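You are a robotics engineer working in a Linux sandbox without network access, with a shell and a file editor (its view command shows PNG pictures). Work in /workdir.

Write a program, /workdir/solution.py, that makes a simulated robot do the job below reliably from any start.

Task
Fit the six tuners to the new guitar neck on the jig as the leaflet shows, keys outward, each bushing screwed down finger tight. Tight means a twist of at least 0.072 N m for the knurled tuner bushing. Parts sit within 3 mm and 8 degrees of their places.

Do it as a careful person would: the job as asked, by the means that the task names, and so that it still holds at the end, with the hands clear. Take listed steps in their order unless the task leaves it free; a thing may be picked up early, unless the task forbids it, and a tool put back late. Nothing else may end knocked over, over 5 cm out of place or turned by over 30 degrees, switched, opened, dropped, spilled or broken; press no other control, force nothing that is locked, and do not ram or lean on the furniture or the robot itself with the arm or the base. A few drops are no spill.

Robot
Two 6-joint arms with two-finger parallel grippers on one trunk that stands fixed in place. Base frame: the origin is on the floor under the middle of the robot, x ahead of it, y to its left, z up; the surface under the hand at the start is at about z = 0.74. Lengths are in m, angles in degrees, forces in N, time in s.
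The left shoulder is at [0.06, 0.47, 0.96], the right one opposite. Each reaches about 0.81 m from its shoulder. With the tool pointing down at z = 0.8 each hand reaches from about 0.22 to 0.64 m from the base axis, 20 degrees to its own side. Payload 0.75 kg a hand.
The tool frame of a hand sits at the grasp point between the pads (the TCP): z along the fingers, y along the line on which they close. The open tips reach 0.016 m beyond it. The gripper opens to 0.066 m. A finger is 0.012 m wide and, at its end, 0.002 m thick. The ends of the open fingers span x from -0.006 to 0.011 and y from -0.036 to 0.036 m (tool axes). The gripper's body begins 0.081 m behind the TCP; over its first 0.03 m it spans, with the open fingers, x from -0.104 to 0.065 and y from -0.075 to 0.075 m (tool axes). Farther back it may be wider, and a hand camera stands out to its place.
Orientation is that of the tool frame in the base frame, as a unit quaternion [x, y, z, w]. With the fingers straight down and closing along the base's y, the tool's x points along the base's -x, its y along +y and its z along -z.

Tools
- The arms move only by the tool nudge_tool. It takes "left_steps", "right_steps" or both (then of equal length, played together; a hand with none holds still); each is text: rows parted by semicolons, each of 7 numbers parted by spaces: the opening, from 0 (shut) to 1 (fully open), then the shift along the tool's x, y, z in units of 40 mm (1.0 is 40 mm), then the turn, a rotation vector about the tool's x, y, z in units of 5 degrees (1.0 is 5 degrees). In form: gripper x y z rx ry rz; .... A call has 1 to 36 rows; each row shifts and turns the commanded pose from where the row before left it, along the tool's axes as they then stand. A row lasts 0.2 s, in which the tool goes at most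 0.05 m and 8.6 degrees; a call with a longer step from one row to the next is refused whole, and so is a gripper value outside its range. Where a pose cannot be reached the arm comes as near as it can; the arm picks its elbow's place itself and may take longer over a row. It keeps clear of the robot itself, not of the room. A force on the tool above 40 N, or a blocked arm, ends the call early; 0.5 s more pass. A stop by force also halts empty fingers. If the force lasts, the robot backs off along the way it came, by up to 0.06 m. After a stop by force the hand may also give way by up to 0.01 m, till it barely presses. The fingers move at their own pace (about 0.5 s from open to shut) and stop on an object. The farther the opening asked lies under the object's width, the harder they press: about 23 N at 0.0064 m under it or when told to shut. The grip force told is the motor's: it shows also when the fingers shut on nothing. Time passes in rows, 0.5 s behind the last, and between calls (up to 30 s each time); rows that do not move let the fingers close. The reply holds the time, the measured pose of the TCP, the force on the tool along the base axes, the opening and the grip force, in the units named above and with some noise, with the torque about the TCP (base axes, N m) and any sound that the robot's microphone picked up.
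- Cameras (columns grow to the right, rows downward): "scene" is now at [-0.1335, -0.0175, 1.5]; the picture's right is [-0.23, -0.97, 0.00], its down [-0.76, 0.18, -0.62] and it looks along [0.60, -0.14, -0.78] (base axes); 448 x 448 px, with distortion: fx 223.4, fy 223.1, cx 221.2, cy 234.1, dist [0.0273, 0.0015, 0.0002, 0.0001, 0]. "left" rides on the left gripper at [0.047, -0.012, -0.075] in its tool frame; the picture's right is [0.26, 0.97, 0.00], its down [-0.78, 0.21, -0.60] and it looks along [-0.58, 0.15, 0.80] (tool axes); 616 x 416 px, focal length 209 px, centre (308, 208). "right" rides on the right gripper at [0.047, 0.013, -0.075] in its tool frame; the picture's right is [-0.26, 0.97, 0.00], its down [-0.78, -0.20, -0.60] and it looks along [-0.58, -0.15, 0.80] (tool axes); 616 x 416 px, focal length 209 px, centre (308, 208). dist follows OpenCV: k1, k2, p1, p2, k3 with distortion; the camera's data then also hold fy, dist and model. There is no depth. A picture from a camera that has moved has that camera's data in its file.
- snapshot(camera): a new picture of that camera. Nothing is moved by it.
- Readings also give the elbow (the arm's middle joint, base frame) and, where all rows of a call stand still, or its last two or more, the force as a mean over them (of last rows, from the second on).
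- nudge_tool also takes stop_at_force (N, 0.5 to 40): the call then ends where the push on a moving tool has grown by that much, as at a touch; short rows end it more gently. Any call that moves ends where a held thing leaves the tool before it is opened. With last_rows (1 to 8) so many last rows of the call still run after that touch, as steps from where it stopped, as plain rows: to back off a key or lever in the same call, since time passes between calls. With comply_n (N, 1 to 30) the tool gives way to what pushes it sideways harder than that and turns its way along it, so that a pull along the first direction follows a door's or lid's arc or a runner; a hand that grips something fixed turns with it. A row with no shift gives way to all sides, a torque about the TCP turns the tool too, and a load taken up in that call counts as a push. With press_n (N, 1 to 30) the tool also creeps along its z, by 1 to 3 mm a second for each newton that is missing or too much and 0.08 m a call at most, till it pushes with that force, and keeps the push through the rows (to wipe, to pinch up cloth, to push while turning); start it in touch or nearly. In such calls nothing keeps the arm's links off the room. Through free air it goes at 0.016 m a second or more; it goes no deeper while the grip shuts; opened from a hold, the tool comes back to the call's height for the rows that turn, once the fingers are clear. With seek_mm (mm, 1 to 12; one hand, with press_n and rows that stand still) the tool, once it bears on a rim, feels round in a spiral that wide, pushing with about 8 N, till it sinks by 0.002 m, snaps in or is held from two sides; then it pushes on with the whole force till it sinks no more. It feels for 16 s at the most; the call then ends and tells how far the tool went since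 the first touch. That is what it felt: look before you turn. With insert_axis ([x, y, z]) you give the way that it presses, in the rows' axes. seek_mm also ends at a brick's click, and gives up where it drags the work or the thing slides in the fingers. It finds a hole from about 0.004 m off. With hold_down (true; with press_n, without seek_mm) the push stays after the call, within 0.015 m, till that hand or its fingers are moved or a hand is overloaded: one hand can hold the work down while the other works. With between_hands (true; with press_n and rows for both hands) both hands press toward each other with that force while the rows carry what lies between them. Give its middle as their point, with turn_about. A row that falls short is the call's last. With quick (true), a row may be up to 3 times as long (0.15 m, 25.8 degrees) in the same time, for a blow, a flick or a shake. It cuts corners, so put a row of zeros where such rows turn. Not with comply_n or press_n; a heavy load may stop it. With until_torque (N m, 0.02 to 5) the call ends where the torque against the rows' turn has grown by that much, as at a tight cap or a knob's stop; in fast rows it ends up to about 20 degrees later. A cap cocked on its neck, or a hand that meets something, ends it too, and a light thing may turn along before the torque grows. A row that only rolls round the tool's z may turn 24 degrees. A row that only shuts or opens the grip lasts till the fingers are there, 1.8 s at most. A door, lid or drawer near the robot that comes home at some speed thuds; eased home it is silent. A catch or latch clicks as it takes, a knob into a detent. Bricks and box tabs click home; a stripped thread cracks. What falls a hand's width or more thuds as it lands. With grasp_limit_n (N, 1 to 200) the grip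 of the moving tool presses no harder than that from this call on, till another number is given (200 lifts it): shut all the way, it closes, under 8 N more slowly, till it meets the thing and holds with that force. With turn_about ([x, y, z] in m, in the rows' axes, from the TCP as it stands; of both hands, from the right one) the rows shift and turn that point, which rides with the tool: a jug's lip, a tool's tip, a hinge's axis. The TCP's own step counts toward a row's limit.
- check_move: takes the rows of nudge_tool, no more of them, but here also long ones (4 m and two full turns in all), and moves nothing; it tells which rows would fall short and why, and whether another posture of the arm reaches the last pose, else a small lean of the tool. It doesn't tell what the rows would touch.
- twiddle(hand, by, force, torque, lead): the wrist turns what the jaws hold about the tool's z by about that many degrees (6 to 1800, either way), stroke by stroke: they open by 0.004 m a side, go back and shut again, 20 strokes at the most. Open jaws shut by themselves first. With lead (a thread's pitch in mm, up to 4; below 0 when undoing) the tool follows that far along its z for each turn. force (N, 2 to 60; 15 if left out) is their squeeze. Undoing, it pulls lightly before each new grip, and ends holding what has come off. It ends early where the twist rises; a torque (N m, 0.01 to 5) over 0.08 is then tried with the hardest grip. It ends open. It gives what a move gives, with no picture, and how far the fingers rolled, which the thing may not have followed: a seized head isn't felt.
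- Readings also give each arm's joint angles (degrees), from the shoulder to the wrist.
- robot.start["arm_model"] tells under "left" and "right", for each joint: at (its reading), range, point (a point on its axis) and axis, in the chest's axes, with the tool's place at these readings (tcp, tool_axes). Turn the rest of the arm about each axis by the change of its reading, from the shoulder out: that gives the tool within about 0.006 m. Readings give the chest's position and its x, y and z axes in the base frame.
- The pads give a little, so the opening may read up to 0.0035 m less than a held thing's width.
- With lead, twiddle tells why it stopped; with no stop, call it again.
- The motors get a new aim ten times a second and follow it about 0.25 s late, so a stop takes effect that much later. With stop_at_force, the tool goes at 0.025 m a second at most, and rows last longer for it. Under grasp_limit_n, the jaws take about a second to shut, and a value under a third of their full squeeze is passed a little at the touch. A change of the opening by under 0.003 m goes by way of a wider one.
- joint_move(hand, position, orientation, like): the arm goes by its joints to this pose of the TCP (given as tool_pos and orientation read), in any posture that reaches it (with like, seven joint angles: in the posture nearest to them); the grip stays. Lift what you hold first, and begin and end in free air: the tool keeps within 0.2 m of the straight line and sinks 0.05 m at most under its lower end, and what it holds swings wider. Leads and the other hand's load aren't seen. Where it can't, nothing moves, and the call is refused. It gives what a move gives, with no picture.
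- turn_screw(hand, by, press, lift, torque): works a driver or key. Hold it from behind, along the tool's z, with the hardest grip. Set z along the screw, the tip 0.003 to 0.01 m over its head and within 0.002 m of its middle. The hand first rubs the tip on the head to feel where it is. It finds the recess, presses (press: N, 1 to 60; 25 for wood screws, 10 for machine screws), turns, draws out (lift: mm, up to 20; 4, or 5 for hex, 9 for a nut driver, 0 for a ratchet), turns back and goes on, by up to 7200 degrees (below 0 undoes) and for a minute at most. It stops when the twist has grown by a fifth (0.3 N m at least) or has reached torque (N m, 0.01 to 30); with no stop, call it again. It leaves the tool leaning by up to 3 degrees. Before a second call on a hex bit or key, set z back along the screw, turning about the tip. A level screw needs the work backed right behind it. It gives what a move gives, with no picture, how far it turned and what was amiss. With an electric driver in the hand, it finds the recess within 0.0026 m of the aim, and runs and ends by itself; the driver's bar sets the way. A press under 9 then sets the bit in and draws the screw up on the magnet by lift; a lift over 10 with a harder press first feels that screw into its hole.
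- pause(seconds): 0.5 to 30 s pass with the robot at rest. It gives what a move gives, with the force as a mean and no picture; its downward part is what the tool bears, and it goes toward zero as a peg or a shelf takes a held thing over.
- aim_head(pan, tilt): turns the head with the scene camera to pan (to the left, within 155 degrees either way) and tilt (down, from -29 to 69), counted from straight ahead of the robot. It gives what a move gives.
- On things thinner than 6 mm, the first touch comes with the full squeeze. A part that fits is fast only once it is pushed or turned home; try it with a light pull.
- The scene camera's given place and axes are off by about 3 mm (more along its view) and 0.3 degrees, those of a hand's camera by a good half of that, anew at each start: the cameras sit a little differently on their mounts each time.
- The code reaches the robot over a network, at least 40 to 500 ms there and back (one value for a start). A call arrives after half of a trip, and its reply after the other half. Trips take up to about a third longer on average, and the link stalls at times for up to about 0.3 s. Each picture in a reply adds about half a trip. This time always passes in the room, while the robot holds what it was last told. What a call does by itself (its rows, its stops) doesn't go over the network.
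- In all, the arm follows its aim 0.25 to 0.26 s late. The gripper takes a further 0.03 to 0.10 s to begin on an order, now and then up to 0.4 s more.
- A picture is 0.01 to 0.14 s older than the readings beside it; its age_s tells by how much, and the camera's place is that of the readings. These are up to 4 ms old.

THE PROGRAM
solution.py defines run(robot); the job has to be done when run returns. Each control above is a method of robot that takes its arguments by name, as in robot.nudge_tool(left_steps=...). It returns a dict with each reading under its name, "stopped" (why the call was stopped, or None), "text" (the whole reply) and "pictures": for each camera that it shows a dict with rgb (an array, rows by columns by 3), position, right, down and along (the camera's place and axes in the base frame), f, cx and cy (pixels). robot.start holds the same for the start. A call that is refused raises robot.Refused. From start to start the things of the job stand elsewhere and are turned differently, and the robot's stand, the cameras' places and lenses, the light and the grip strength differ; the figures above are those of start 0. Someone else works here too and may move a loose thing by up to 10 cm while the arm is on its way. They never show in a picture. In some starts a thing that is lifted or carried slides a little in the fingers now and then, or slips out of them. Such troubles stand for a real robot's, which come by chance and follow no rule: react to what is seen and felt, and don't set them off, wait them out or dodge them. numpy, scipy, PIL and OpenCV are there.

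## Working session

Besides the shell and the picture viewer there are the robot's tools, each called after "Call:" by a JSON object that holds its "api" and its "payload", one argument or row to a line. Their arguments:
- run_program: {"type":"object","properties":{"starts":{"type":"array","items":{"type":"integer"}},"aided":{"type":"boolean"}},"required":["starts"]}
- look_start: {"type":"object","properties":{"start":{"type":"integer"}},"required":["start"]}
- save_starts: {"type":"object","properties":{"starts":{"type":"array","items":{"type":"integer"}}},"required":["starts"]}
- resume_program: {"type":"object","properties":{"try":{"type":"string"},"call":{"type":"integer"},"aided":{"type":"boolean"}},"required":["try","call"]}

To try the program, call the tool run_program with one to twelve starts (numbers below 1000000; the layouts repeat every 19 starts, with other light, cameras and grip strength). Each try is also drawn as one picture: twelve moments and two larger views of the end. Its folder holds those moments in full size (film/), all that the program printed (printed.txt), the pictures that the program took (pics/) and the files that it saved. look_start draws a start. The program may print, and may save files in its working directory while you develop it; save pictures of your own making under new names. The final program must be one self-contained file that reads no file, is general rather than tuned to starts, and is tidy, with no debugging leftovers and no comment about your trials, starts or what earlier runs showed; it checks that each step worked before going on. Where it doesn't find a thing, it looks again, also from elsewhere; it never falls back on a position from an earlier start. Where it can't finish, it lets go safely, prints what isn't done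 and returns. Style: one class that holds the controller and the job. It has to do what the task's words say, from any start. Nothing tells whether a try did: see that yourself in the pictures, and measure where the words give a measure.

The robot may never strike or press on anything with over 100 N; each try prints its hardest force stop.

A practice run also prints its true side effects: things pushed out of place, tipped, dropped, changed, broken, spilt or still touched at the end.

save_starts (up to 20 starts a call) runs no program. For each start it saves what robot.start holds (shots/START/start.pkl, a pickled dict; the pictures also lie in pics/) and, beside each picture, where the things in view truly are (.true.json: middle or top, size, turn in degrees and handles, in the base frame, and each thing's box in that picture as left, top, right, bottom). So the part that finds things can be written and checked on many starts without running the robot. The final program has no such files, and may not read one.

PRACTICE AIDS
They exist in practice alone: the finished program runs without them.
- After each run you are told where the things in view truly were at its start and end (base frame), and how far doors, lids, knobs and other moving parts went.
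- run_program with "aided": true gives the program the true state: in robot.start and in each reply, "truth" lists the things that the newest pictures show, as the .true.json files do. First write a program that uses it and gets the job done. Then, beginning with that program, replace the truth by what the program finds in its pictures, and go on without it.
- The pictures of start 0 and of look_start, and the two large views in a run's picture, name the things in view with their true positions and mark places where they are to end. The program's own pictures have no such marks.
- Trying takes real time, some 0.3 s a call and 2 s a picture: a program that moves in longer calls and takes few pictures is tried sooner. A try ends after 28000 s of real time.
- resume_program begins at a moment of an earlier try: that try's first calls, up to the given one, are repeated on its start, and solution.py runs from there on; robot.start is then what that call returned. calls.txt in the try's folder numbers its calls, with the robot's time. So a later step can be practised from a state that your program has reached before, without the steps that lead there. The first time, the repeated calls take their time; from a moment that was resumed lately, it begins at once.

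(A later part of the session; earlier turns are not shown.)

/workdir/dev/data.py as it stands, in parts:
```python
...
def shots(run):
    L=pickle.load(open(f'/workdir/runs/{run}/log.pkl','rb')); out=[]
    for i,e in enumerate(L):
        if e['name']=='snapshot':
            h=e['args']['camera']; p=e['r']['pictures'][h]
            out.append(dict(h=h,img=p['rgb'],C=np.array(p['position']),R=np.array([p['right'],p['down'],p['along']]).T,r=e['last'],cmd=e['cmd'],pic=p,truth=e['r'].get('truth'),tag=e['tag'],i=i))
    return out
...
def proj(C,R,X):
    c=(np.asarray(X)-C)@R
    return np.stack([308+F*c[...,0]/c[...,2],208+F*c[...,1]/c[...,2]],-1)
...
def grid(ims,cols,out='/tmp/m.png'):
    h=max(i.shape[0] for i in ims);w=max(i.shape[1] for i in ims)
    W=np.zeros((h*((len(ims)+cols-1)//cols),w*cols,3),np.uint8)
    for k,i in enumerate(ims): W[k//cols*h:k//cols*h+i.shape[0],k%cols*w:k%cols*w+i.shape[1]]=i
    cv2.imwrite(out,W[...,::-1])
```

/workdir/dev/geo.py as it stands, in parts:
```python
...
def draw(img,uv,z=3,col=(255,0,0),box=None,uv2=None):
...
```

```bash
cd /workdir/dev
cat > /tmp/t.py <<'E'
import sys; sys.path.insert(0,'/workdir/dev')
from data import *; from geo import *
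ims=[]
for run,sel in (('005_start0',slice(0,18,2)),('005_start9',slice(7,22,2)),('005_start16',slice(7,20,2))):
    S=[s for s in shots(run) if isinstance(s['tag'],dict)]
    for s in S[sel]:
        c=proj(s['C'],s['R'],s['tag']['centre']); ims.append(draw(s['img'],None,2,box=(c[0]-75,c[1]-75,c[0]+75,c[1]+75)))
print(len(ims)); grid(ims,6)
E
python3 /tmp/t.py
```

```text
0Traceback (most recent call last):
  File "/tmp/t.py", line 8, in <module>
    print(len(ims)); grid(ims,6)
                     ~~~~^^^^^^^
  File "/workdir/dev/data.py", line 21, in grid
    h=max(i.shape[0] for i in ims);w=max(i.shape[1] for i in ims)
ValueError: max() iterable argument is empty
```

View /tmp/m.png

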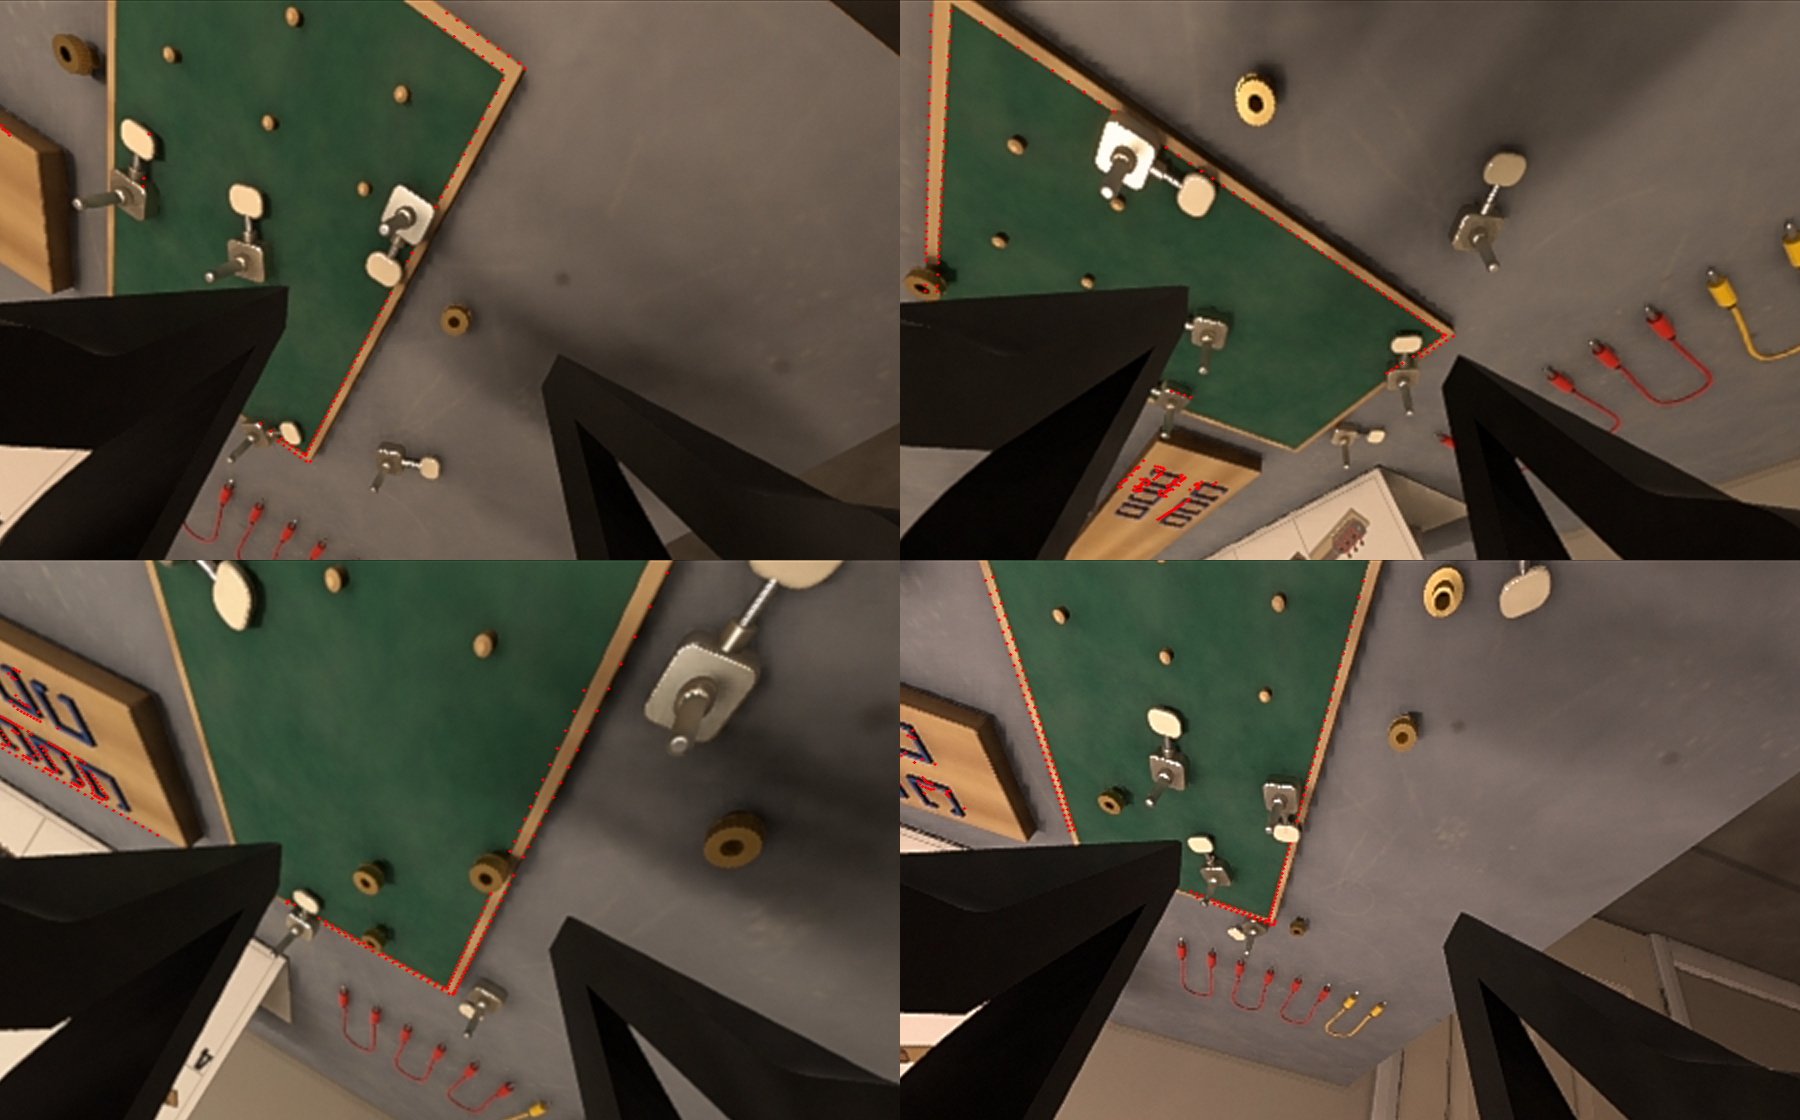

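```bash
cd /workdir; ls . dev tools runs; cat solution.py; cat dev/rig.py dev/kin.py
```

```text
.:
dev
pics
runs
shots
solution.py
start0
tools

dev:
__pycache__
cal1.py
cal2.py
cal3.py
cal4.py
cal5.py
cal6.py
cal6b.py
data.py
geo.py
kin.py
rig.py

runs:
002_start0
003_start0
004_start1
004_start12
004_start6
004_start7
005_start0
005_start16
005_start9

tools:
mont.py
import sys; sys.path.insert(0,'/workdir/dev')
from rig import *
def run(robot):
    g=Rig(robot)
    try: job(g)
    finally: g.save()
def job(g):
    TR=g.r['truth']; T={t['name']:np.array(t['centre']) for t in TR}
    B=T['tuner board']; J=B+[0.07,-0.205,0]
    rng=np.random.default_rng(1)
    park={'left':([0.30,0.50,1.0],tool(0)),'right':([0.30,-0.50,1.0],tool(0))}
    for h in park: g.jm(h,*park[h])
    def views(h,tg,n,dist,zmin,tag):
        pic=g.robot.start['pictures'][h]; p0,R0=pose(g.robot.start,h)
        cp=R0.T@(pic['position']-p0); cR=R0.T@np.array([pic['right'],pic['down'],pic['along']]).T
        for i in range(n):
            q0=ik(h,*g.cmd[h],readq(g.r,h))
            hd=np.degrees(np.arctan2(tg[1]-SH[h][1],tg[0]-SH[h][0]))
            for k in range(3000):
                R=tool(hd+rng.normal()*40,rng.uniform(-35,45),rng.uniform(-160,160))
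                ray=cR@[rng.uniform(-.25,.25),rng.uniform(-.45,-.15),1]; ray/=np.linalg.norm(ray)
                p=tg-R@(cp+ray*dist*rng.uniform(1,1.2))
                if R[2,2]>-0.6 or p[2]<zmin: continue
                if min((p+R@[x,y,-.081])[2] for x in(-.104,.065) for y in (-.075,.075))<0.83: continue
                if max((p+R@[x,y,-.081])[0] for x in(-.104,.065) for y in (-.075,.075))>J[0]+0.08: continue
                q=ik(h,p+[0,0,.006],R)
                if not ok(q,0.08) or q[2]<0.45 or abs(q[4])<0.3 or abs(q[3])>1.3: continue
                break
            else: continue
            up=lambda c:(c[0]+[0,0,max(0,.90-c[0][2])],c[1])
            qa,qb=ik(h,*up(g.cmd[h]),q0),ik(h,*up(fk(h,q)),q)
            if not(ok(qa) and ok(qb)): continue
            g.jline(h,qa,still=0); g.jline(h,qb,still=0); g.jline(h,q,still=2); g.snap(h,tag=tag)
    h='left'
    views(h,B,4,.25,.88,'cal'); views(h,J,3,.22,.88,'cal')
    tun=[t for t in TR if t['name']=='machine head tuner']; bus=[t for t in TR if 'bushing' in t['name']]
    near=lambda t:np.linalg.norm(np.array(t['centre'])-B-[-.03,.05,0])
    for grp,f,n in ((tun,lambda t:t['centre'][2]>.77,7),(tun,lambda t:t['tilt']>10,4),(tun,lambda t:t['centre'][2]==.76,4),(bus,lambda t:t['tilt']>60,4),(bus,lambda t:t['centre'][2]>.755,3)):
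        c=sorted([t for t in grp if f(t)],key=lambda t:near(t)-t['tilt']*.003)
        if c: views(h,np.array(c[0]['centre']),n,.105 if grp is tun else .11,.83,c[0])
    g.line(h,g.cmd[h][0]+[0,0,.05])
    for name,(p,R) in dict(A=([.45,.2,.88],tool(-30)),B=([.56,.02,.85],tool(-42,42))).items():
        q=ik(h,np.array(p),R); g.jline(h,q,still=3); d=np.radians([.08,.2,.15,.15,.15,.15])
        for sgn,n in ((1,10),(-1,14),(1,12)):
            for i in range(n):
                q=q+sgn*d; g.jline(h,q,still=0,tag=name)
            g.call('pause',name+'p',seconds=2.0)
        g.line(h,g.cmd[h][0]+[-.03,0.03,.05])
    for o in (1,.75,.5,.3,.2,.1,0):
        g.jm(h,np.array([.3,.45,1.05]),tool(0,80)) if o==1 else None
        g.line(h,g.cmd[h][0],g=o,still=3); g.snap(h,tag=('finger',o))
    g.jm(h,*park[h])
    h='right'; N=T['new guitar neck']
    views(h,J,4,.2,.88,'cal'); views(h,N+[0,.24,.01],7,.13,.85,'head'); views(h,N+[0,0,.01],3,.15,.85,'neck'); views(h,N+[0,-.27,.01],3,.15,.85,'heel'); views(h,J+[0,-.51,0],3,.12,.83,'cradle')
    g.jm(h,np.array([.3,-.45,1.05]),tool(0,80))
    for o in (1,.75,.5,.3,.2,.1,0):
        g.line(h,g.cmd[h][0],g=o,still=3); g.snap(h,tag=('finger',o))
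import numpy as np,pickle,time
from kin import *
class Rig:
    def __init__(s,robot):
        s.robot=robot; s.log=[]; s.r=robot.start
        s.cmd={h:pose(s.r,h) for h in SH}; s.g={h:1.0 for h in SH}
    def call(s,name,tag=None,**k):
        r=getattr(s.robot,name)(**k)
        if 't' in r and 'left_tool_pos' in r: s.r=r
        s.log.append(dict(name=name,args=k,tag=tag,r=r,last=s.r,cmd={h:(c[0].copy(),c[1].copy()) for h,c in s.cmd.items()}))
        return r
    def rows(s,h,poses,g):
        p0,R0=s.cmd[h]; out=[]
        for p,R in poses:
            out.append('%.3f %.6f %.6f %.6f %.6f %.6f %.6f'%(g,*(R0.T@(p-p0)/0.04),*(np.degrees(rv(R0.T@R))/5))); p0,R0=p,R
        s.cmd[h]=(p0,R0); return ';'.join(out)
    def line(s,h,p,R=None,g=None,step=0.03,ang=7,still=0,tag=None,**k):
        p0,R0=s.cmd[h]; p=np.array(p,float); R=R0 if R is None else R
        if g is not None: s.g[h]=g
        v=rv(R0.T@R); n=max(1,int(np.ceil(max(np.linalg.norm(p-p0)/step,np.degrees(np.linalg.norm(v))/ang))))
        ps=[(p0+(p-p0)*i/n,R0@ex(v*i/n)) for i in range(1,n+1)]+[(p,R)]*still
        r=s.call('nudge_tool',tag,**{h+'_steps':s.rows(h,ps,s.g[h])},**k)
        if r['stopped'] or 'short' in r['text']: print('STOP',r['stopped'],[l for l in r['text'].split('\n') if 'short' in l])
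        return r
    def jm(s,h,p,R,tag=None):
        p=np.array(p,float); q=ik(h,p,R)
        if not ok(q): print('not reachable',h,p,None if q is None else np.degrees(q).round())
        like=None
        if q is not None:
            j=np.degrees(q)*([-1,1,1,-1,1,-1] if h=='left' else 1); like=[float(x) for x in (j[0],j[1],0,j[2],j[3],j[4],j[5])]
        s.cmd[h]=(p,R)
        return s.call('joint_move',tag,hand=h,position=[float(x) for x in p],orientation=[float(x) for x in Rot.from_matrix(R).as_quat()],like=like)
    def snap(s,c,tag=None): return s.call('snapshot',tag,camera=c)
    def err(s,h):
        p,R=pose(s.r,h); c=s.cmd[h]
        qc=ik(h,*c,readq(s.r,h)); q=ik(h,p,R,readq(s.r,h))
        return 'dp %s dq %s F %s'%(np.round((p-c[0])*1000,1),np.round(np.degrees(q-qc),2) if qc is not None and q is not None else None,s.r[h+'_force'])
    def save(s): pickle.dump(s.log,open('log.pkl','wb'))
    def jline(s,h,q1,g=None,still=1,tag=None,**k):
        q0=ik(h,*s.cmd[h],readq(s.r,h))
        if g is not None: s.g[h]=g
        n=1
        while True:
            ps=[fk(h,q0+(q1-q0)*i/n) for i in range(n+1)]
            if all(np.linalg.norm(a[0]-b[0])<0.045 and np.linalg.norm(rv(a[1].T@b[1]))<np.radians(8.3) for a,b in zip(ps,ps[1:])): break
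            n+=1
        ps=ps[1:]+[ps[-1]]*still
        for i in range(0,len(ps),36):
            r=s.call('nudge_tool',tag,**{h+'_steps':s.rows(h,ps[i:i+36],s.g[h])},**k)
            if r['stopped'] or 'short' in r['text']:
                print('STOP',r['stopped'],[l for l in r['text'].split('\n') if 'short' in l]); s.jm(h,*fk(h,q1)); break
        return s.r
import numpy as np
from scipy.spatial.transform import Rotation as Rot
SH={'left':np.array([0.06,0.47,0.96]),'right':np.array([0.06,-0.47,0.96])}
LO=np.radians([-175,-104,2,-175,-105,-175]); HI=np.radians([175,70,178,175,126,175])
LT=0.1997
def Rz(a):
    c,s=np.cos(a),np.sin(a); return np.array([[c,-s,0],[s,c,0],[0,0,1.]])
def Ry(a):
    c,s=np.cos(a),np.sin(a); return np.array([[c,0,s],[0,1.,0],[-s,0,c]])
def Rx(a):
    c,s=np.cos(a),np.sin(a); return np.array([[1.,0,0],[0,c,-s],[0,s,c]])
def readq(r,h):
    j=np.radians(r[h+'_joint angles'])[[0,1,3,4,5,6]]
    return j*([-1,1,1,-1,1,-1] if h=='left' else 1)
def fk(h,q,full=False):
    A=Rz(q[0]); el=SH[h]+A@Ry(q[1])@[0.05955,0,0.3]; B=A@Ry(q[1]+q[2]); wr=el+0.3*B[:,2]
    C=B@Rz(q[3]); R=C@Ry(q[4])@Rz(q[5]); p=wr+LT*R[:,2]
    if full:
        return p,R,np.array([SH[h],SH[h],el,wr,wr,wr]),np.array([[0,0,1.],A[:,1],A[:,1],B[:,2],C[:,1],R[:,2]])
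    return p,R
def jac(h,q):
    p,R,P,A=fk(h,q,True)
    return np.vstack([np.cross(A,p-P).T,A.T])
def wrap(a): return (a+np.pi)%(2*np.pi)-np.pi
def ik(h,p,R,near=None):
    w=p-LT*R[:,2]-SH[h]; hd=np.arctan2(w[1],w[0]); r=np.hypot(w[0],w[1]); d=np.hypot(r,w[2])
    L1=np.hypot(.05955,.3); o=np.arctan2(.05955,.3)
    c=(d*d-L1*L1-.09)/(2*L1*.3)
    if abs(c)>1: return None
    e=np.arccos(c); a=np.arctan2(r,w[2])-np.arctan2(.3*np.sin(e),L1+.3*np.cos(e))-o; b=e+o
    M=(Rz(hd)@Ry(a+b)).T@R
    s=np.hypot(M[0,2],M[1,2]); ww=np.arctan2(s,M[2,2]); rr=np.arctan2(M[1,2],M[0,2]); t=np.arctan2(M[2,1],-M[2,0])
    c1=np.array([hd,a,b,rr,ww,t]); c2=np.array([hd,a,b,wrap(rr+np.pi),-ww,wrap(t+np.pi)])
    if near is None: return c1 if abs(rr)<np.pi/2+0.3 else c2
    return c1 if abs(c1[3]-near[3])+abs(c1[4]-near[4])<abs(c2[3]-near[3])+abs(c2[4]-near[4]) else c2
def ok(q,m=0): return q is not None and bool(np.all(q>LO+m) and np.all(q<HI-m))
def rv(R): return Rot.from_matrix(R).as_rotvec()
def ex(v): return Rot.from_rotvec(v).as_matrix()
def pose(r,h): return np.array(r[h+'_tool_pos']),Rot.from_quat(r[h+'_orientation']).as_matrix()
def tool(yaw=0,lean=0,roll=0):
    "degrees: heading of the lean, lean of the tips toward that heading, roll about tool z"
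    return Rz(np.radians(yaw))@Ry(np.radians(180-lean))@Rz(np.radians(roll))
```

```bash
cd /workdir; cat dev/data.py dev/geo.py dev/cal1.py dev/cal6.py; cat tools/mont.py
```

```text
import pickle,numpy as np,cv2,sys
from kin import *
np.set_printoptions(precision=3,suppress=True,linewidth=200)
def shots(run):
    L=pickle.load(open(f'/workdir/runs/{run}/log.pkl','rb')); out=[]
    for i,e in enumerate(L):
        if e['name']=='snapshot':
            h=e['args']['camera']; p=e['r']['pictures'][h]
            out.append(dict(h=h,img=p['rgb'],C=np.array(p['position']),R=np.array([p['right'],p['down'],p['along']]).T,r=e['last'],cmd=e['cmd'],pic=p,truth=e['r'].get('truth'),tag=e['tag'],i=i))
    return out
F=209.2
def proj(C,R,X):
    c=(np.asarray(X)-C)@R
    return np.stack([308+F*c[...,0]/c[...,2],208+F*c[...,1]/c[...,2]],-1)
def ortho(s,c,z,half=0.08,res=0.0002,C=None,R=None):
    n=int(2*half/res); a=half-np.arange(n)*res
    X=np.stack(np.broadcast_arrays(c[0]+a[:,None],c[1]+a[None,:],z),-1)
    u=proj(s['C'] if C is None else C,s['R'] if R is None else R,X).astype(np.float32)
    return cv2.remap(s['img'],u[...,0],u[...,1],cv2.INTER_CUBIC)
def grid(ims,cols,out='/tmp/m.png'):
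    h=max(i.shape[0] for i in ims);w=max(i.shape[1] for i in ims)
    W=np.zeros((h*((len(ims)+cols-1)//cols),w*cols,3),np.uint8)
    for k,i in enumerate(ims): W[k//cols*h:k//cols*h+i.shape[0],k%cols*w:k%cols*w+i.shape[1]]=i
    cv2.imwrite(out,W[...,::-1])
import numpy as np,cv2
from kin import *
from data import F,proj
def prism(poly,z0,z1,M=None,t=(0,0,0),n=None,step=0.002,smooth=False,label=0):
    "convex prism over ccw polygon; n: fixed samples per edge (list) or by step"
    poly=np.asarray(poly,float); k=len(poly); nx=np.roll(poly,-1,0); d=nx-poly; L=np.linalg.norm(d,axis=1)
    sn=np.c_[d[:,1]/L,-d[:,0]/L,np.zeros(k)]; up=np.array([0,0,1.])
    P=[];T=[];A=[];B=[];S=[]
    def add(a,b,na,nb,m,sharp):
        u=(np.arange(m)+.5)/m
        P.append(a+u[:,None]*(b-a)); T.append(np.tile((b-a)/np.linalg.norm(b-a),(m,1))); A.append(np.tile(na,(m,1))); B.append(np.tile(nb,(m,1))); S.append(np.full(m,sharp))
    for i in range(k):
        m=n[i%(len(n)-1)] if n else max(1,int(round(L[i]/step)))
        add(np.r_[poly[i],z1],np.r_[nx[i],z1],sn[i],up,m,True); add(np.r_[poly[i],z0],np.r_[nx[i],z0],sn[i],-up,m,True)
        add(np.r_[poly[i],z0],np.r_[poly[i],z1],sn[i],sn[i-1],n[-1] if n else max(1,int(round((z1-z0)/step))),sn[i]@sn[i-1]<0.6)
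    N=np.vstack([sn,up,-up]); D=np.r_[(sn[:,:2]*poly).sum(1),z1,-z0]
    M=np.eye(3) if M is None else np.asarray(M,float); t=np.asarray(t,float)
    P,T,A,B=[np.vstack(x)@M.T for x in (P,T,A,B)]; N=N@M.T
    V=np.vstack([np.c_[poly,np.full(k,z0)],np.c_[poly,np.full(k,z1)]])@M.T+t
    return dict(P=P+t,T=T,A=A,B=B,S=np.concatenate(S),N=N,D=D+N@t,label=label,V=V)
def box(x0,x1,y0,y1,z0,z1,**k):
    x0,x1=sorted((x0,x1)); y0,y1=sorted((y0,y1))
    return prism([(x0,y0),(x1,y0),(x1,y1),(x0,y1)],z0,z1,**k)
def circle(r,n=24): a=np.arange(n)*2*np.pi/n; return r*np.c_[np.cos(a),np.sin(a)]
def rrect(w,h,r,n=3):
    out=[]
    for k,(sx,sy) in enumerate([(1,1),(-1,1),(-1,-1),(1,-1)]):
        a=(k+np.arange(n+1)/n)*np.pi/2; out.append(np.c_[sx*(w/2-r)+r*np.cos(a),sy*(h/2-r)+r*np.sin(a)])
    return np.vstack(out)
class Solid:
    def __init__(s,parts):
        s.parts=parts
        for k in 'PTABS': setattr(s,k,np.concatenate([p[k] for p in parts]))
        s.label=np.concatenate([np.full(len(p['P']),p['label']) for p in parts])
    def cast(s,eye,X):
        "nearest hit along eye->X, as fraction of the way, and label"
        d=X-eye; best=np.full(len(X),np.inf); lab=np.full(len(X),-1)
        for p in s.parts:
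            den=d@p['N'].T; num=p['D']-p['N']@eye
            with np.errstate(divide='ignore',invalid='ignore'): t=num/den
            t0=np.where(den<0,t,-np.inf).max(1); t1=np.where(den>=0,t,np.inf).min(1)
            hit=(t0<t1)&(t0>0)&(t0<best); best[hit]=t0[hit]; lab[hit]=p['label']
        return best,lab
    def outline(s,eye,crease=False,gap=0.0004):
        v=eye-s.P; fa=(s.A*v).sum(1)>0; fb=(s.B*v).sum(1)>0
        i=np.nonzero((fa!=fb)|(crease&fa&fb&s.S))[0]
        o=np.cross(s.T[i],v[i]); o/=np.linalg.norm(o,axis=1)[:,None]; o*=np.sign((o*(s.A[i]+s.B[i])).sum(1)+1e-12)[:,None]
        dist=np.linalg.norm(v[i],axis=1)
        t,_=s.cast(eye,s.P[i]); vis=(1-t)*dist<0.0003
        t2,lo=s.cast(eye,s.P[i]+gap*o); t3,li=s.cast(eye,s.P[i]-gap*o)
        return i[vis],o[vis],li[vis],lo[vis],(fa!=fb)[i][vis]
def sample(img,uv):
    uv=uv.astype(np.float32); return cv2.remap(img,uv[...,0],uv[...,1],cv2.INTER_LINEAR,borderMode=cv2.BORDER_REPLICATE)
def normals(C,R,X,T,O):
    u=proj(C,R,X); t=proj(C,R,X+1e-4*T)-u; n=np.c_[-t[:,1],t[:,0]]; n/=np.linalg.norm(n,axis=1)[:,None]+1e-12
    n*=np.sign(((proj(C,R,X+1e-4*O)-u)*n).sum(1)+1e-12)[:,None]
    return u,n
def seek(score,u,n,reach,signed=True):
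    "edge where score falls going outward; returns offset, strength"
    st=0.5; a=np.arange(-reach-1,reach+1.01,st); t=np.c_[-n[:,1],n[:,0]]
    pr=sum(sample(score,u[:,None]+a[None,:,None]*n[:,None]+k*t[:,None]-0.5) for k in (-1,0,1))/3
    g=pr[:,:-2]-pr[:,2:]
    if g.ndim==3: g=np.linalg.norm(g,axis=2)
    elif not signed: g=abs(g)
    a=a[1:-1]; pk=(g[:,1:-1]>=g[:,:-2])&(g[:,1:-1]>=g[:,2:])
    w=np.where(pk,g[:,1:-1]*np.exp(-0.5*(a[1:-1]/reach)**2),-1); k=w.argmax(1)+1; r=np.arange(len(u))
    y0,y1,y2=g[r,k-1],g[r,k],g[r,k+1]
    return a[k]+st*np.clip(0.5*(y0-y2)/np.minimum(y0-2*y1+y2,-1e-9),-.5,.5),np.where(w.max(1)>0,y1,0)
def draw(img,uv,z=3,col=(255,0,0),box=None,uv2=None):
    if box is None: box=(0,0,img.shape[1],img.shape[0])
    x0,y0,x1,y1=[int(b) for b in box]
    M=np.array([[z,0,-x0*z+(z-1)/2],[0,z,-y0*z+(z-1)/2]],float)
    im=cv2.warpAffine(img,M,((x1-x0)*z,(y1-y0)*z),flags=cv2.INTER_CUBIC)
    for U,c in ((uv,col),(uv2,(0,255,0))):
        if U is None: continue
        for p in U: cv2.circle(im,(int(np.clip(((p[0]-x0)*z-.5)*8,-1e5,1e5)),int(np.clip(((p[1]-y0)*z-.5)*8,-1e5,1e5))),8,c,-1,cv2.LINE_AA,3)
    return im
import sys; sys.path.insert(0,'/workdir/dev')
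from data import *; from geo import *
from scipy.optimize import least_squares
# jig frame: origin at jig centre on table, axes = base axes. 
G0=dict(ax=.0106,ay=.0116,w=.0028,h=.003,sx=.0243,sy=.042,y0=.257,stub=.0052,th=.018,inset=.005,bth=.012)
def jig(G):
    ps=[box(-.05,.05,-.315,.315,0,G['th'],n=[16,100,2],label=1)]
    z0,z1=G['th'],G['th']+G['h']; ax,ay,w=G['ax'],G['ay'],G['w']
    for s in (-1,1):
        for k in range(3):
            cx,cy=s*G['sx'],G['y0']-k*G['sy']
            ps+=[box(cx-ax-w,cx+ax+w,cy+e*ay,cy+e*(ay+w),z0,z1,n=[10,1,1],label=2) for e in(-1,1)]
            ps+=[box(cx-s*ax,cx-s*(ax+w),cy-ay,cy+ay,z0,z1,n=[1,10,1],label=2)]
            ps+=[box(cx+s*ax,cx+s*(ax+w),cy+e*G['stub'],cy+e*ay,z0,z1,n=[1,3,1],label=2) for e in(-1,1)]
    return Solid(ps)
def board(G):
    i=G['inset']
    return Solid([box(-.135,.135,-.09,.09,0,G['bth']-.0005,n=[50,34,2],label=1),box(-.135+i,.135-i,-.09+i,.09-i,G['bth']-.001,G['bth'],n=[50,34,1],label=3)])
def scores(img):
    f=img.astype(np.float32); r,g,b=f[...,0],f[...,1],f[...,2]
    return {2:-(r+0.3*g-0.5*b),3:-(r-0.3*g),1:r-b}
def fmask(S):
    m=np.percentile([s['img'].max(2) for s in S],75,axis=0)<62
    m=cv2.morphologyEx(m.astype(np.uint8),cv2.MORPH_OPEN,np.ones((3,3)));m[:120]=0
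    return cv2.dilate(m,np.ones((11,11)))
def measure(s,sol,O,C,R,reach,fm):
    i,o,li,lo,sil=sol.outline(C-O,crease=True)
    keep=(li!=lo)&((li==1)|(lo==1))&((li>1)|((lo==-1)&(sol.P[i][:,2]>0.005)))
    i,o,li=i[keep],o[keep],li[keep]; X=sol.P[i]+O
    u,n=normals(C,R,X,sol.T[i],o); c=(X-C)@R[:,2]
    k=(c>0.02)&(u[:,0]>5)&(u[:,0]<611)&(u[:,1]>5)&(u[:,1]<411)
    k[k]=fm[u[k,1].astype(int),u[k,0].astype(int)]==0
    i,u,n,li=i[k],u[k],n[k],li[k]; d=np.zeros(len(i)); st=d.copy()
    for l in set(li): d[li==l],st[li==l]=seek(s['sc'][l],u[li==l],n[li==l],reach)
    k=st>8
    return i[k],u[k]+d[k,None]*n[k],n[k]
def coarse(s,O,kind,fm):
    res=.002; c=O+([0,.22,0] if kind=='jig' else 0); half=.26
    im=ortho(s,c,.754,half,res).astype(np.float32); vis=ortho(dict(s,img=(1-fm)*255),c,.754,half,res)>200
    r,g,b=im[...,0]+1,im[...,1]+1,im[...,2]+1
    a=half-np.arange(im.shape[0])*res; vis&=((np.stack(np.broadcast_arrays(c[0]+a[:,None],c[1]+a[None,:],.754),-1)-s['C'])@s['R'][:,2]>0.02)
    wood=(r>1.5*b)&(r>70); green=(g>1.2*r); blue=(b>1.1*r)
    best=None
    for yaw in np.radians(np.arange(-10,10.1,1)):
        t=(.18-np.arange(180)*res); X,Y=np.meshgrid(t,t,indexing='ij'); x=np.cos(yaw)*X+np.sin(yaw)*Y; y=-np.sin(yaw)*X+np.cos(yaw)*Y
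        if kind=='jig':
            ins=(abs(x)<.05)&(y<.095); ring=(abs(x)<.065)&(y<.11)&~ins
            T=ins*1.-ring*2.; sc=cv2.matchTemplate(np.float32((wood|blue)*2.-1)*vis,np.float32(T),cv2.TM_CCORR)
            dd=np.min([np.maximum(abs(abs(x)-.0243)-.012,abs(y-.037+k*.042)-.013) for k in range(3)],0)
            T=np.exp(-(dd/.003)**2)*ins; sc+=6*cv2.matchTemplate(np.float32(b>.9*r)*vis,np.float32((T-T[ins&(y>-.07)].mean())*(ins&(y>-.07))),cv2.TM_CCORR)
        else:
            ins=(abs(x)<.129)&(abs(y)<.084); T=ins*1.-((abs(x)<.15)&(abs(y)<.105)&~ins)*1.; sc=cv2.matchTemplate(np.float32(green*2.-1)*vis,np.float32(T),cv2.TM_CCORR)
        k=np.unravel_index(sc.argmax(),sc.shape)
        if best is None or sc.max()>best[0]: best=(sc.max(),yaw,np.array([half-.18-k[0]*res,half-.18-k[1]*res,0]))
    _,yaw,d=best; Q=Rz(-yaw)
    return c+Q@(s['C']-c-d),Q@s['R']
def fitcam(s,objs,C,R,fm,reaches=(8,6,4,3,2,1.5,1.5)):
    for reach in reaches:
        ms=[(sol.P[m[0]]+O,m[1],m[2]) for sol,O in objs for m in [measure(s,sol,O,C,R,reach,fm)]]
        X,U,N=[np.vstack(x) for x in zip(*ms)]
        f=lambda x:np.r_[((proj(C+x[:3],ex(x[3:])@R,X)-U)*N).sum(1),x[:3]/.01,x[3:]/.05]
        o=least_squares(f,np.zeros(6),loss='cauchy',f_scale=reach/4); C=C+o.x[:3]; R=ex(o.x[3:])@R
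    e=o.fun[:-6]
    return C,R,len(e),np.mean(abs(e)<0.6),np.median(abs(e))
if __name__=='__main__':
    G=G0; J,B=jig(G),board(G); ALL=[]
    for run in ['004_start1','004_start6','004_start7','004_start12']:
        S=shots(run); T=[t for s in S for t in s['truth'] if t['name']=='tuner jig'][0]
        OJ=np.r_[T['centre'][:2],.74]; OB=OJ+[-.07,.44,0]
        for h in ('left','right'):
            Sh=[s for s in S if s['h']==h]; fm=fmask(Sh)
            for k,s in enumerate(Sh):
                s['sc']=scores(s['img']); kind='jig' if h=='right' or 12<=k<24 else 'board'
                C,R=coarse(s,OJ if kind=='jig' else OB,kind,fm)
                C,R,n,fr,md=fitcam(s,[(J,OJ),(B,OB)],C,R,fm)
                s.update(Ct=C,Rt=R,fr=fr,n=n,fm=fm,OJ=OJ,OB=OB,run=run,kind=kind); del s['sc']; ALL.append(s)
            print(run,h,' '.join('%.2f'%s['fr'] for s in Sh))
    pickle.dump(ALL,open('/tmp/cal1.pkl','wb'))
from cal5 import *
import geo,data
keys=list(G)+['bx','by']
def board(G):
    i=G['inset'];a=G['bx'];b=G['by']
    return Solid([box(-a,a,-b,b,0,G['bth']-.0005,n=[50,34,2],label=1),box(-a+i,a-i,-b+i,b-i,G['bth']-.001,G['bth'],n=[50,34,1],label=3)])
G.update(bx=.135,by=.09)
dP=[]
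for k in keys:
    G2=dict(G); G2[k]+=1e-5; dP.append(((jig(G2).P-J.P)/1e-5,(board(G2).P-B.P)/1e-5))
# linearise every picture about its own PnP pose: columns: cam(6) geometry, intrinsics(f,cx,cy,k1), bias, jig pose(3), board pose(3)
for s in ALL:
    C,R,X,U,N=s['Ct'],s['Rt'],s['X'],s['U'],s['N']; f=lambda C,R,X:((proj(C,R,X)-U)*N).sum(1); e=f(C,R,X); I=np.eye(3)*1e-6
    Jc=np.array([f(C+d,R,X)-e for d in I]+[f(C,ex(d)@R,X)-e for d in I]).T/1e-6
    Jg=np.array([f(C,R,X+1e-6*np.vstack([a[s['ms'][0][0]],b[s['ms'][1][0]]]))-e for a,b in dP]).T/1e-6
    u=U-[308,208]; un=(u*N).sum(1); isj=np.arange(len(e))<s['nb']
    pk=np.r_[J.label[s['ms'][0][0]]==2,np.zeros(len(e)-s['nb'],bool)]
    Ji=np.c_[un,N,un*(u**2).sum(1)/F**2,pk*1.,isj&~pk,~isj]
    Jo=[]
    for m,O in((isj,s['OJ']),(~isj,s['OB'])):
        Jo+=[m*(f(C,R,X+I[0])-e)/1e-6,m*(f(C,R,X+I[1])-e)/1e-6,m*(f(C,R,X+np.cross(I[2],X-O))-e)/1e-6]
    w=np.sqrt(1/(1+(e/.4)**2)*min(1,60/len(e)))/.3
    M=np.c_[Jc,Jg,Ji,np.array(Jo).T,e]*w[:,None]; s['M']=np.linalg.qr(M,mode='r')
NG=len(keys)+7
def arm(s,x,terms):
    h=s['h']; q=s['q']; p,R,P,A=fk(h,q,True); C=s['C']; cols=[]; sg=[]; names=[]
    def rot(a,c): return np.r_[np.cross(a,C-c),a]
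    Jq=[rot(A[j],P[j]) for j in range(6)]
    def add(n,c,g): cols.append(c); sg.append(g); names.append(n)
    for j in range(6): add('o%d'%j,Jq[j],.05)
    for j in range(3): add('mt%d'%j,np.r_[R[:,j],0,0,0],.002); 
    for j in range(3): add('mr%d'%j,np.r_[0,0,0,s['R'][:,j]],.003)
    if 'grav' in terms:
        for j in range(1,6): add('c%d'%j,Jq[j]*s['tau'][j],[0,.002,.004,.02,.02,.02][j])
    if 'gain' in terms:
        for j in range(6): add('g%d'%j,Jq[j]*(q[j]-[0,.5,1.3,0,.9,0][j]),.02)
    if 'sin' in terms:
        for j in range(6): add('s%d'%j,Jq[j]*np.sin(q[j]),.02); add('k%d'%j,Jq[j]*np.cos(q[j]),.02)
    if 'mt' in terms:
        for j in range(6): add('t%d'%j,Jq[j]*s['mt'][j],[.002,.002,.004,.02,.02,.02][j])
    if 'len' in terms:
        add('l1',np.r_[(P[2]-P[1])/.3,0,0,0],.003); add('l2',np.r_[A[3],0,0,0],.003); add('l3',np.r_[A[5],0,0,0],.003)
    if 'base' in terms:
        for j in range(3): add('b%d'%j,np.r_[np.eye(3)[j],0,0,0],.005)
        for j in range(2): add('br%d'%j,rot(np.eye(3)[j],P[0]),.02)
    if 'tool' in terms:
        for j in range(2): add('tr%d'%j,rot(R[:,j],p),.03)
    return np.array(cols).T,np.array(sg),names
def solve(terms,show=False):
    grp=sorted({(s['run'],s['h']) for s in ALL}); runs=sorted({s['run'] for s in ALL})
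    _,sg,names=arm(ALL[0],None,terms); na=len(sg); n=NG+6*len(runs)+na*len(grp)
    sig=np.r_[[.003]*len(keys),INTR,.3,.3,.3,np.tile([.0005,.0005,.002,.001,.001,.005],len(runs)),np.tile(sg,len(grp))]
    rows=[];rhs=[]
    for s in ALL:
        Ja=arm(s,None,terms)[0]; M=s['M']; A=np.zeros((len(M),n)); A[:,:NG]=M[:,6:6+NG]; r=runs.index(s['run']); A[:,NG+6*r:NG+6*r+6]=M[:,6+NG:12+NG]
        k=NG+6*len(runs)+na*grp.index((s['run'],s['h'])); A[:,k:k+na]=M[:,:6]@Ja
        if 'lin' not in s: 
            s['lin']=np.zeros(6)
        if (s['run'],s['h']) in X0:
            x0=X0[(s['run'],s['h'])]; p,R=fk(s['h'],s['q']); p1,R1=fk(s['h'],s['q']+x0); d=np.r_[p1+R1@R.T@(s['C']-p)-s['Ct'],rv(R1@R.T@s['R']@s['Rt'].T)]-Ja[:,:6]@x0
        else: d=np.r_[s['C']-s['Ct'],rv(s['R']@s['Rt'].T)]
        rows.append(A[:-1]); rhs.append((M[:,-1]+M[:,:6]@d)[:-1]); s['d']=d; s['k']=k; s['Ja']=Ja
    A=np.vstack(rows)*sig; b=np.concatenate(rhs); x=-np.linalg.solve(A.T@A+np.eye(n),A.T@b); 
    chi=np.sum((A@x+b)**2)+x@x; ev=chi+np.linalg.slogdet(A.T@A+np.eye(n))[1]; x*=sig
    for i,g in enumerate(grp): k=NG+6*len(runs)+na*i; X0[g]=x[k:k+6]
    print(terms,'chi/pic %.1f evidence %.0f'%(chi/len(ALL),ev))
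    if show:
        print({k:round(float(G[k]+v)*1000,2) for k,v in zip(keys,x)},x[len(keys):NG].round(4)); print(names)
        for i,g in enumerate(grp):
            k=NG+6*len(runs)+na*i; print(g[0][9:],g[1][0],' '.join('%.2f'%(v*(1000 if nm[:2] in('mt','l1','l2','l3','b0','b1','b2') else 57.3)) for v,nm in zip(x[k:k+na],names)))
    return x
X0={}; INTR=[1e-5,1e-3,1e-3,1e-5]
if __name__=='__main__':
    for i in range(3): solve([])
    for t in [['grav'],['gain'],['sin'],['mt'],['len'],['base'],['tool'],['grav','gain','mt','len','base','tool']]: solve(t); solve(t,len(t)>1)
    INTR[:]=[.01,1,1,.01]; solve(t,True)
import sys
from PIL import Image, ImageDraw
def mont(files,out,cols=2,scale=1.0,crop=None):
    ims=[Image.open(f).convert('RGB') for f in files]
    if crop: ims=[i.crop(crop) for i in ims]
    w=int(max(i.width for i in ims)*scale);h=int(max(i.height for i in ims)*scale)
    W=Image.new('RGB',(w*cols,h*((len(ims)+cols-1)//cols)))
    for k,(i,f) in enumerate(zip(ims,files)):
        i=i.resize((int(i.width*scale),int(i.height*scale)),Image.LANCZOS)
        ImageDraw.Draw(i).text((3,3),f.split('/')[-1],fill=(255,255,0))
        W.paste(i,((k%cols)*w,(k//cols)*h))
    W.save(out)
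if __name__=='__main__':
    a=sys.argv
    crop=tuple(map(int,a[4].split(','))) if a[4]!='-' else None
    mont(a[5:],a[1],int(a[2]),float(a[3]),crop)
```

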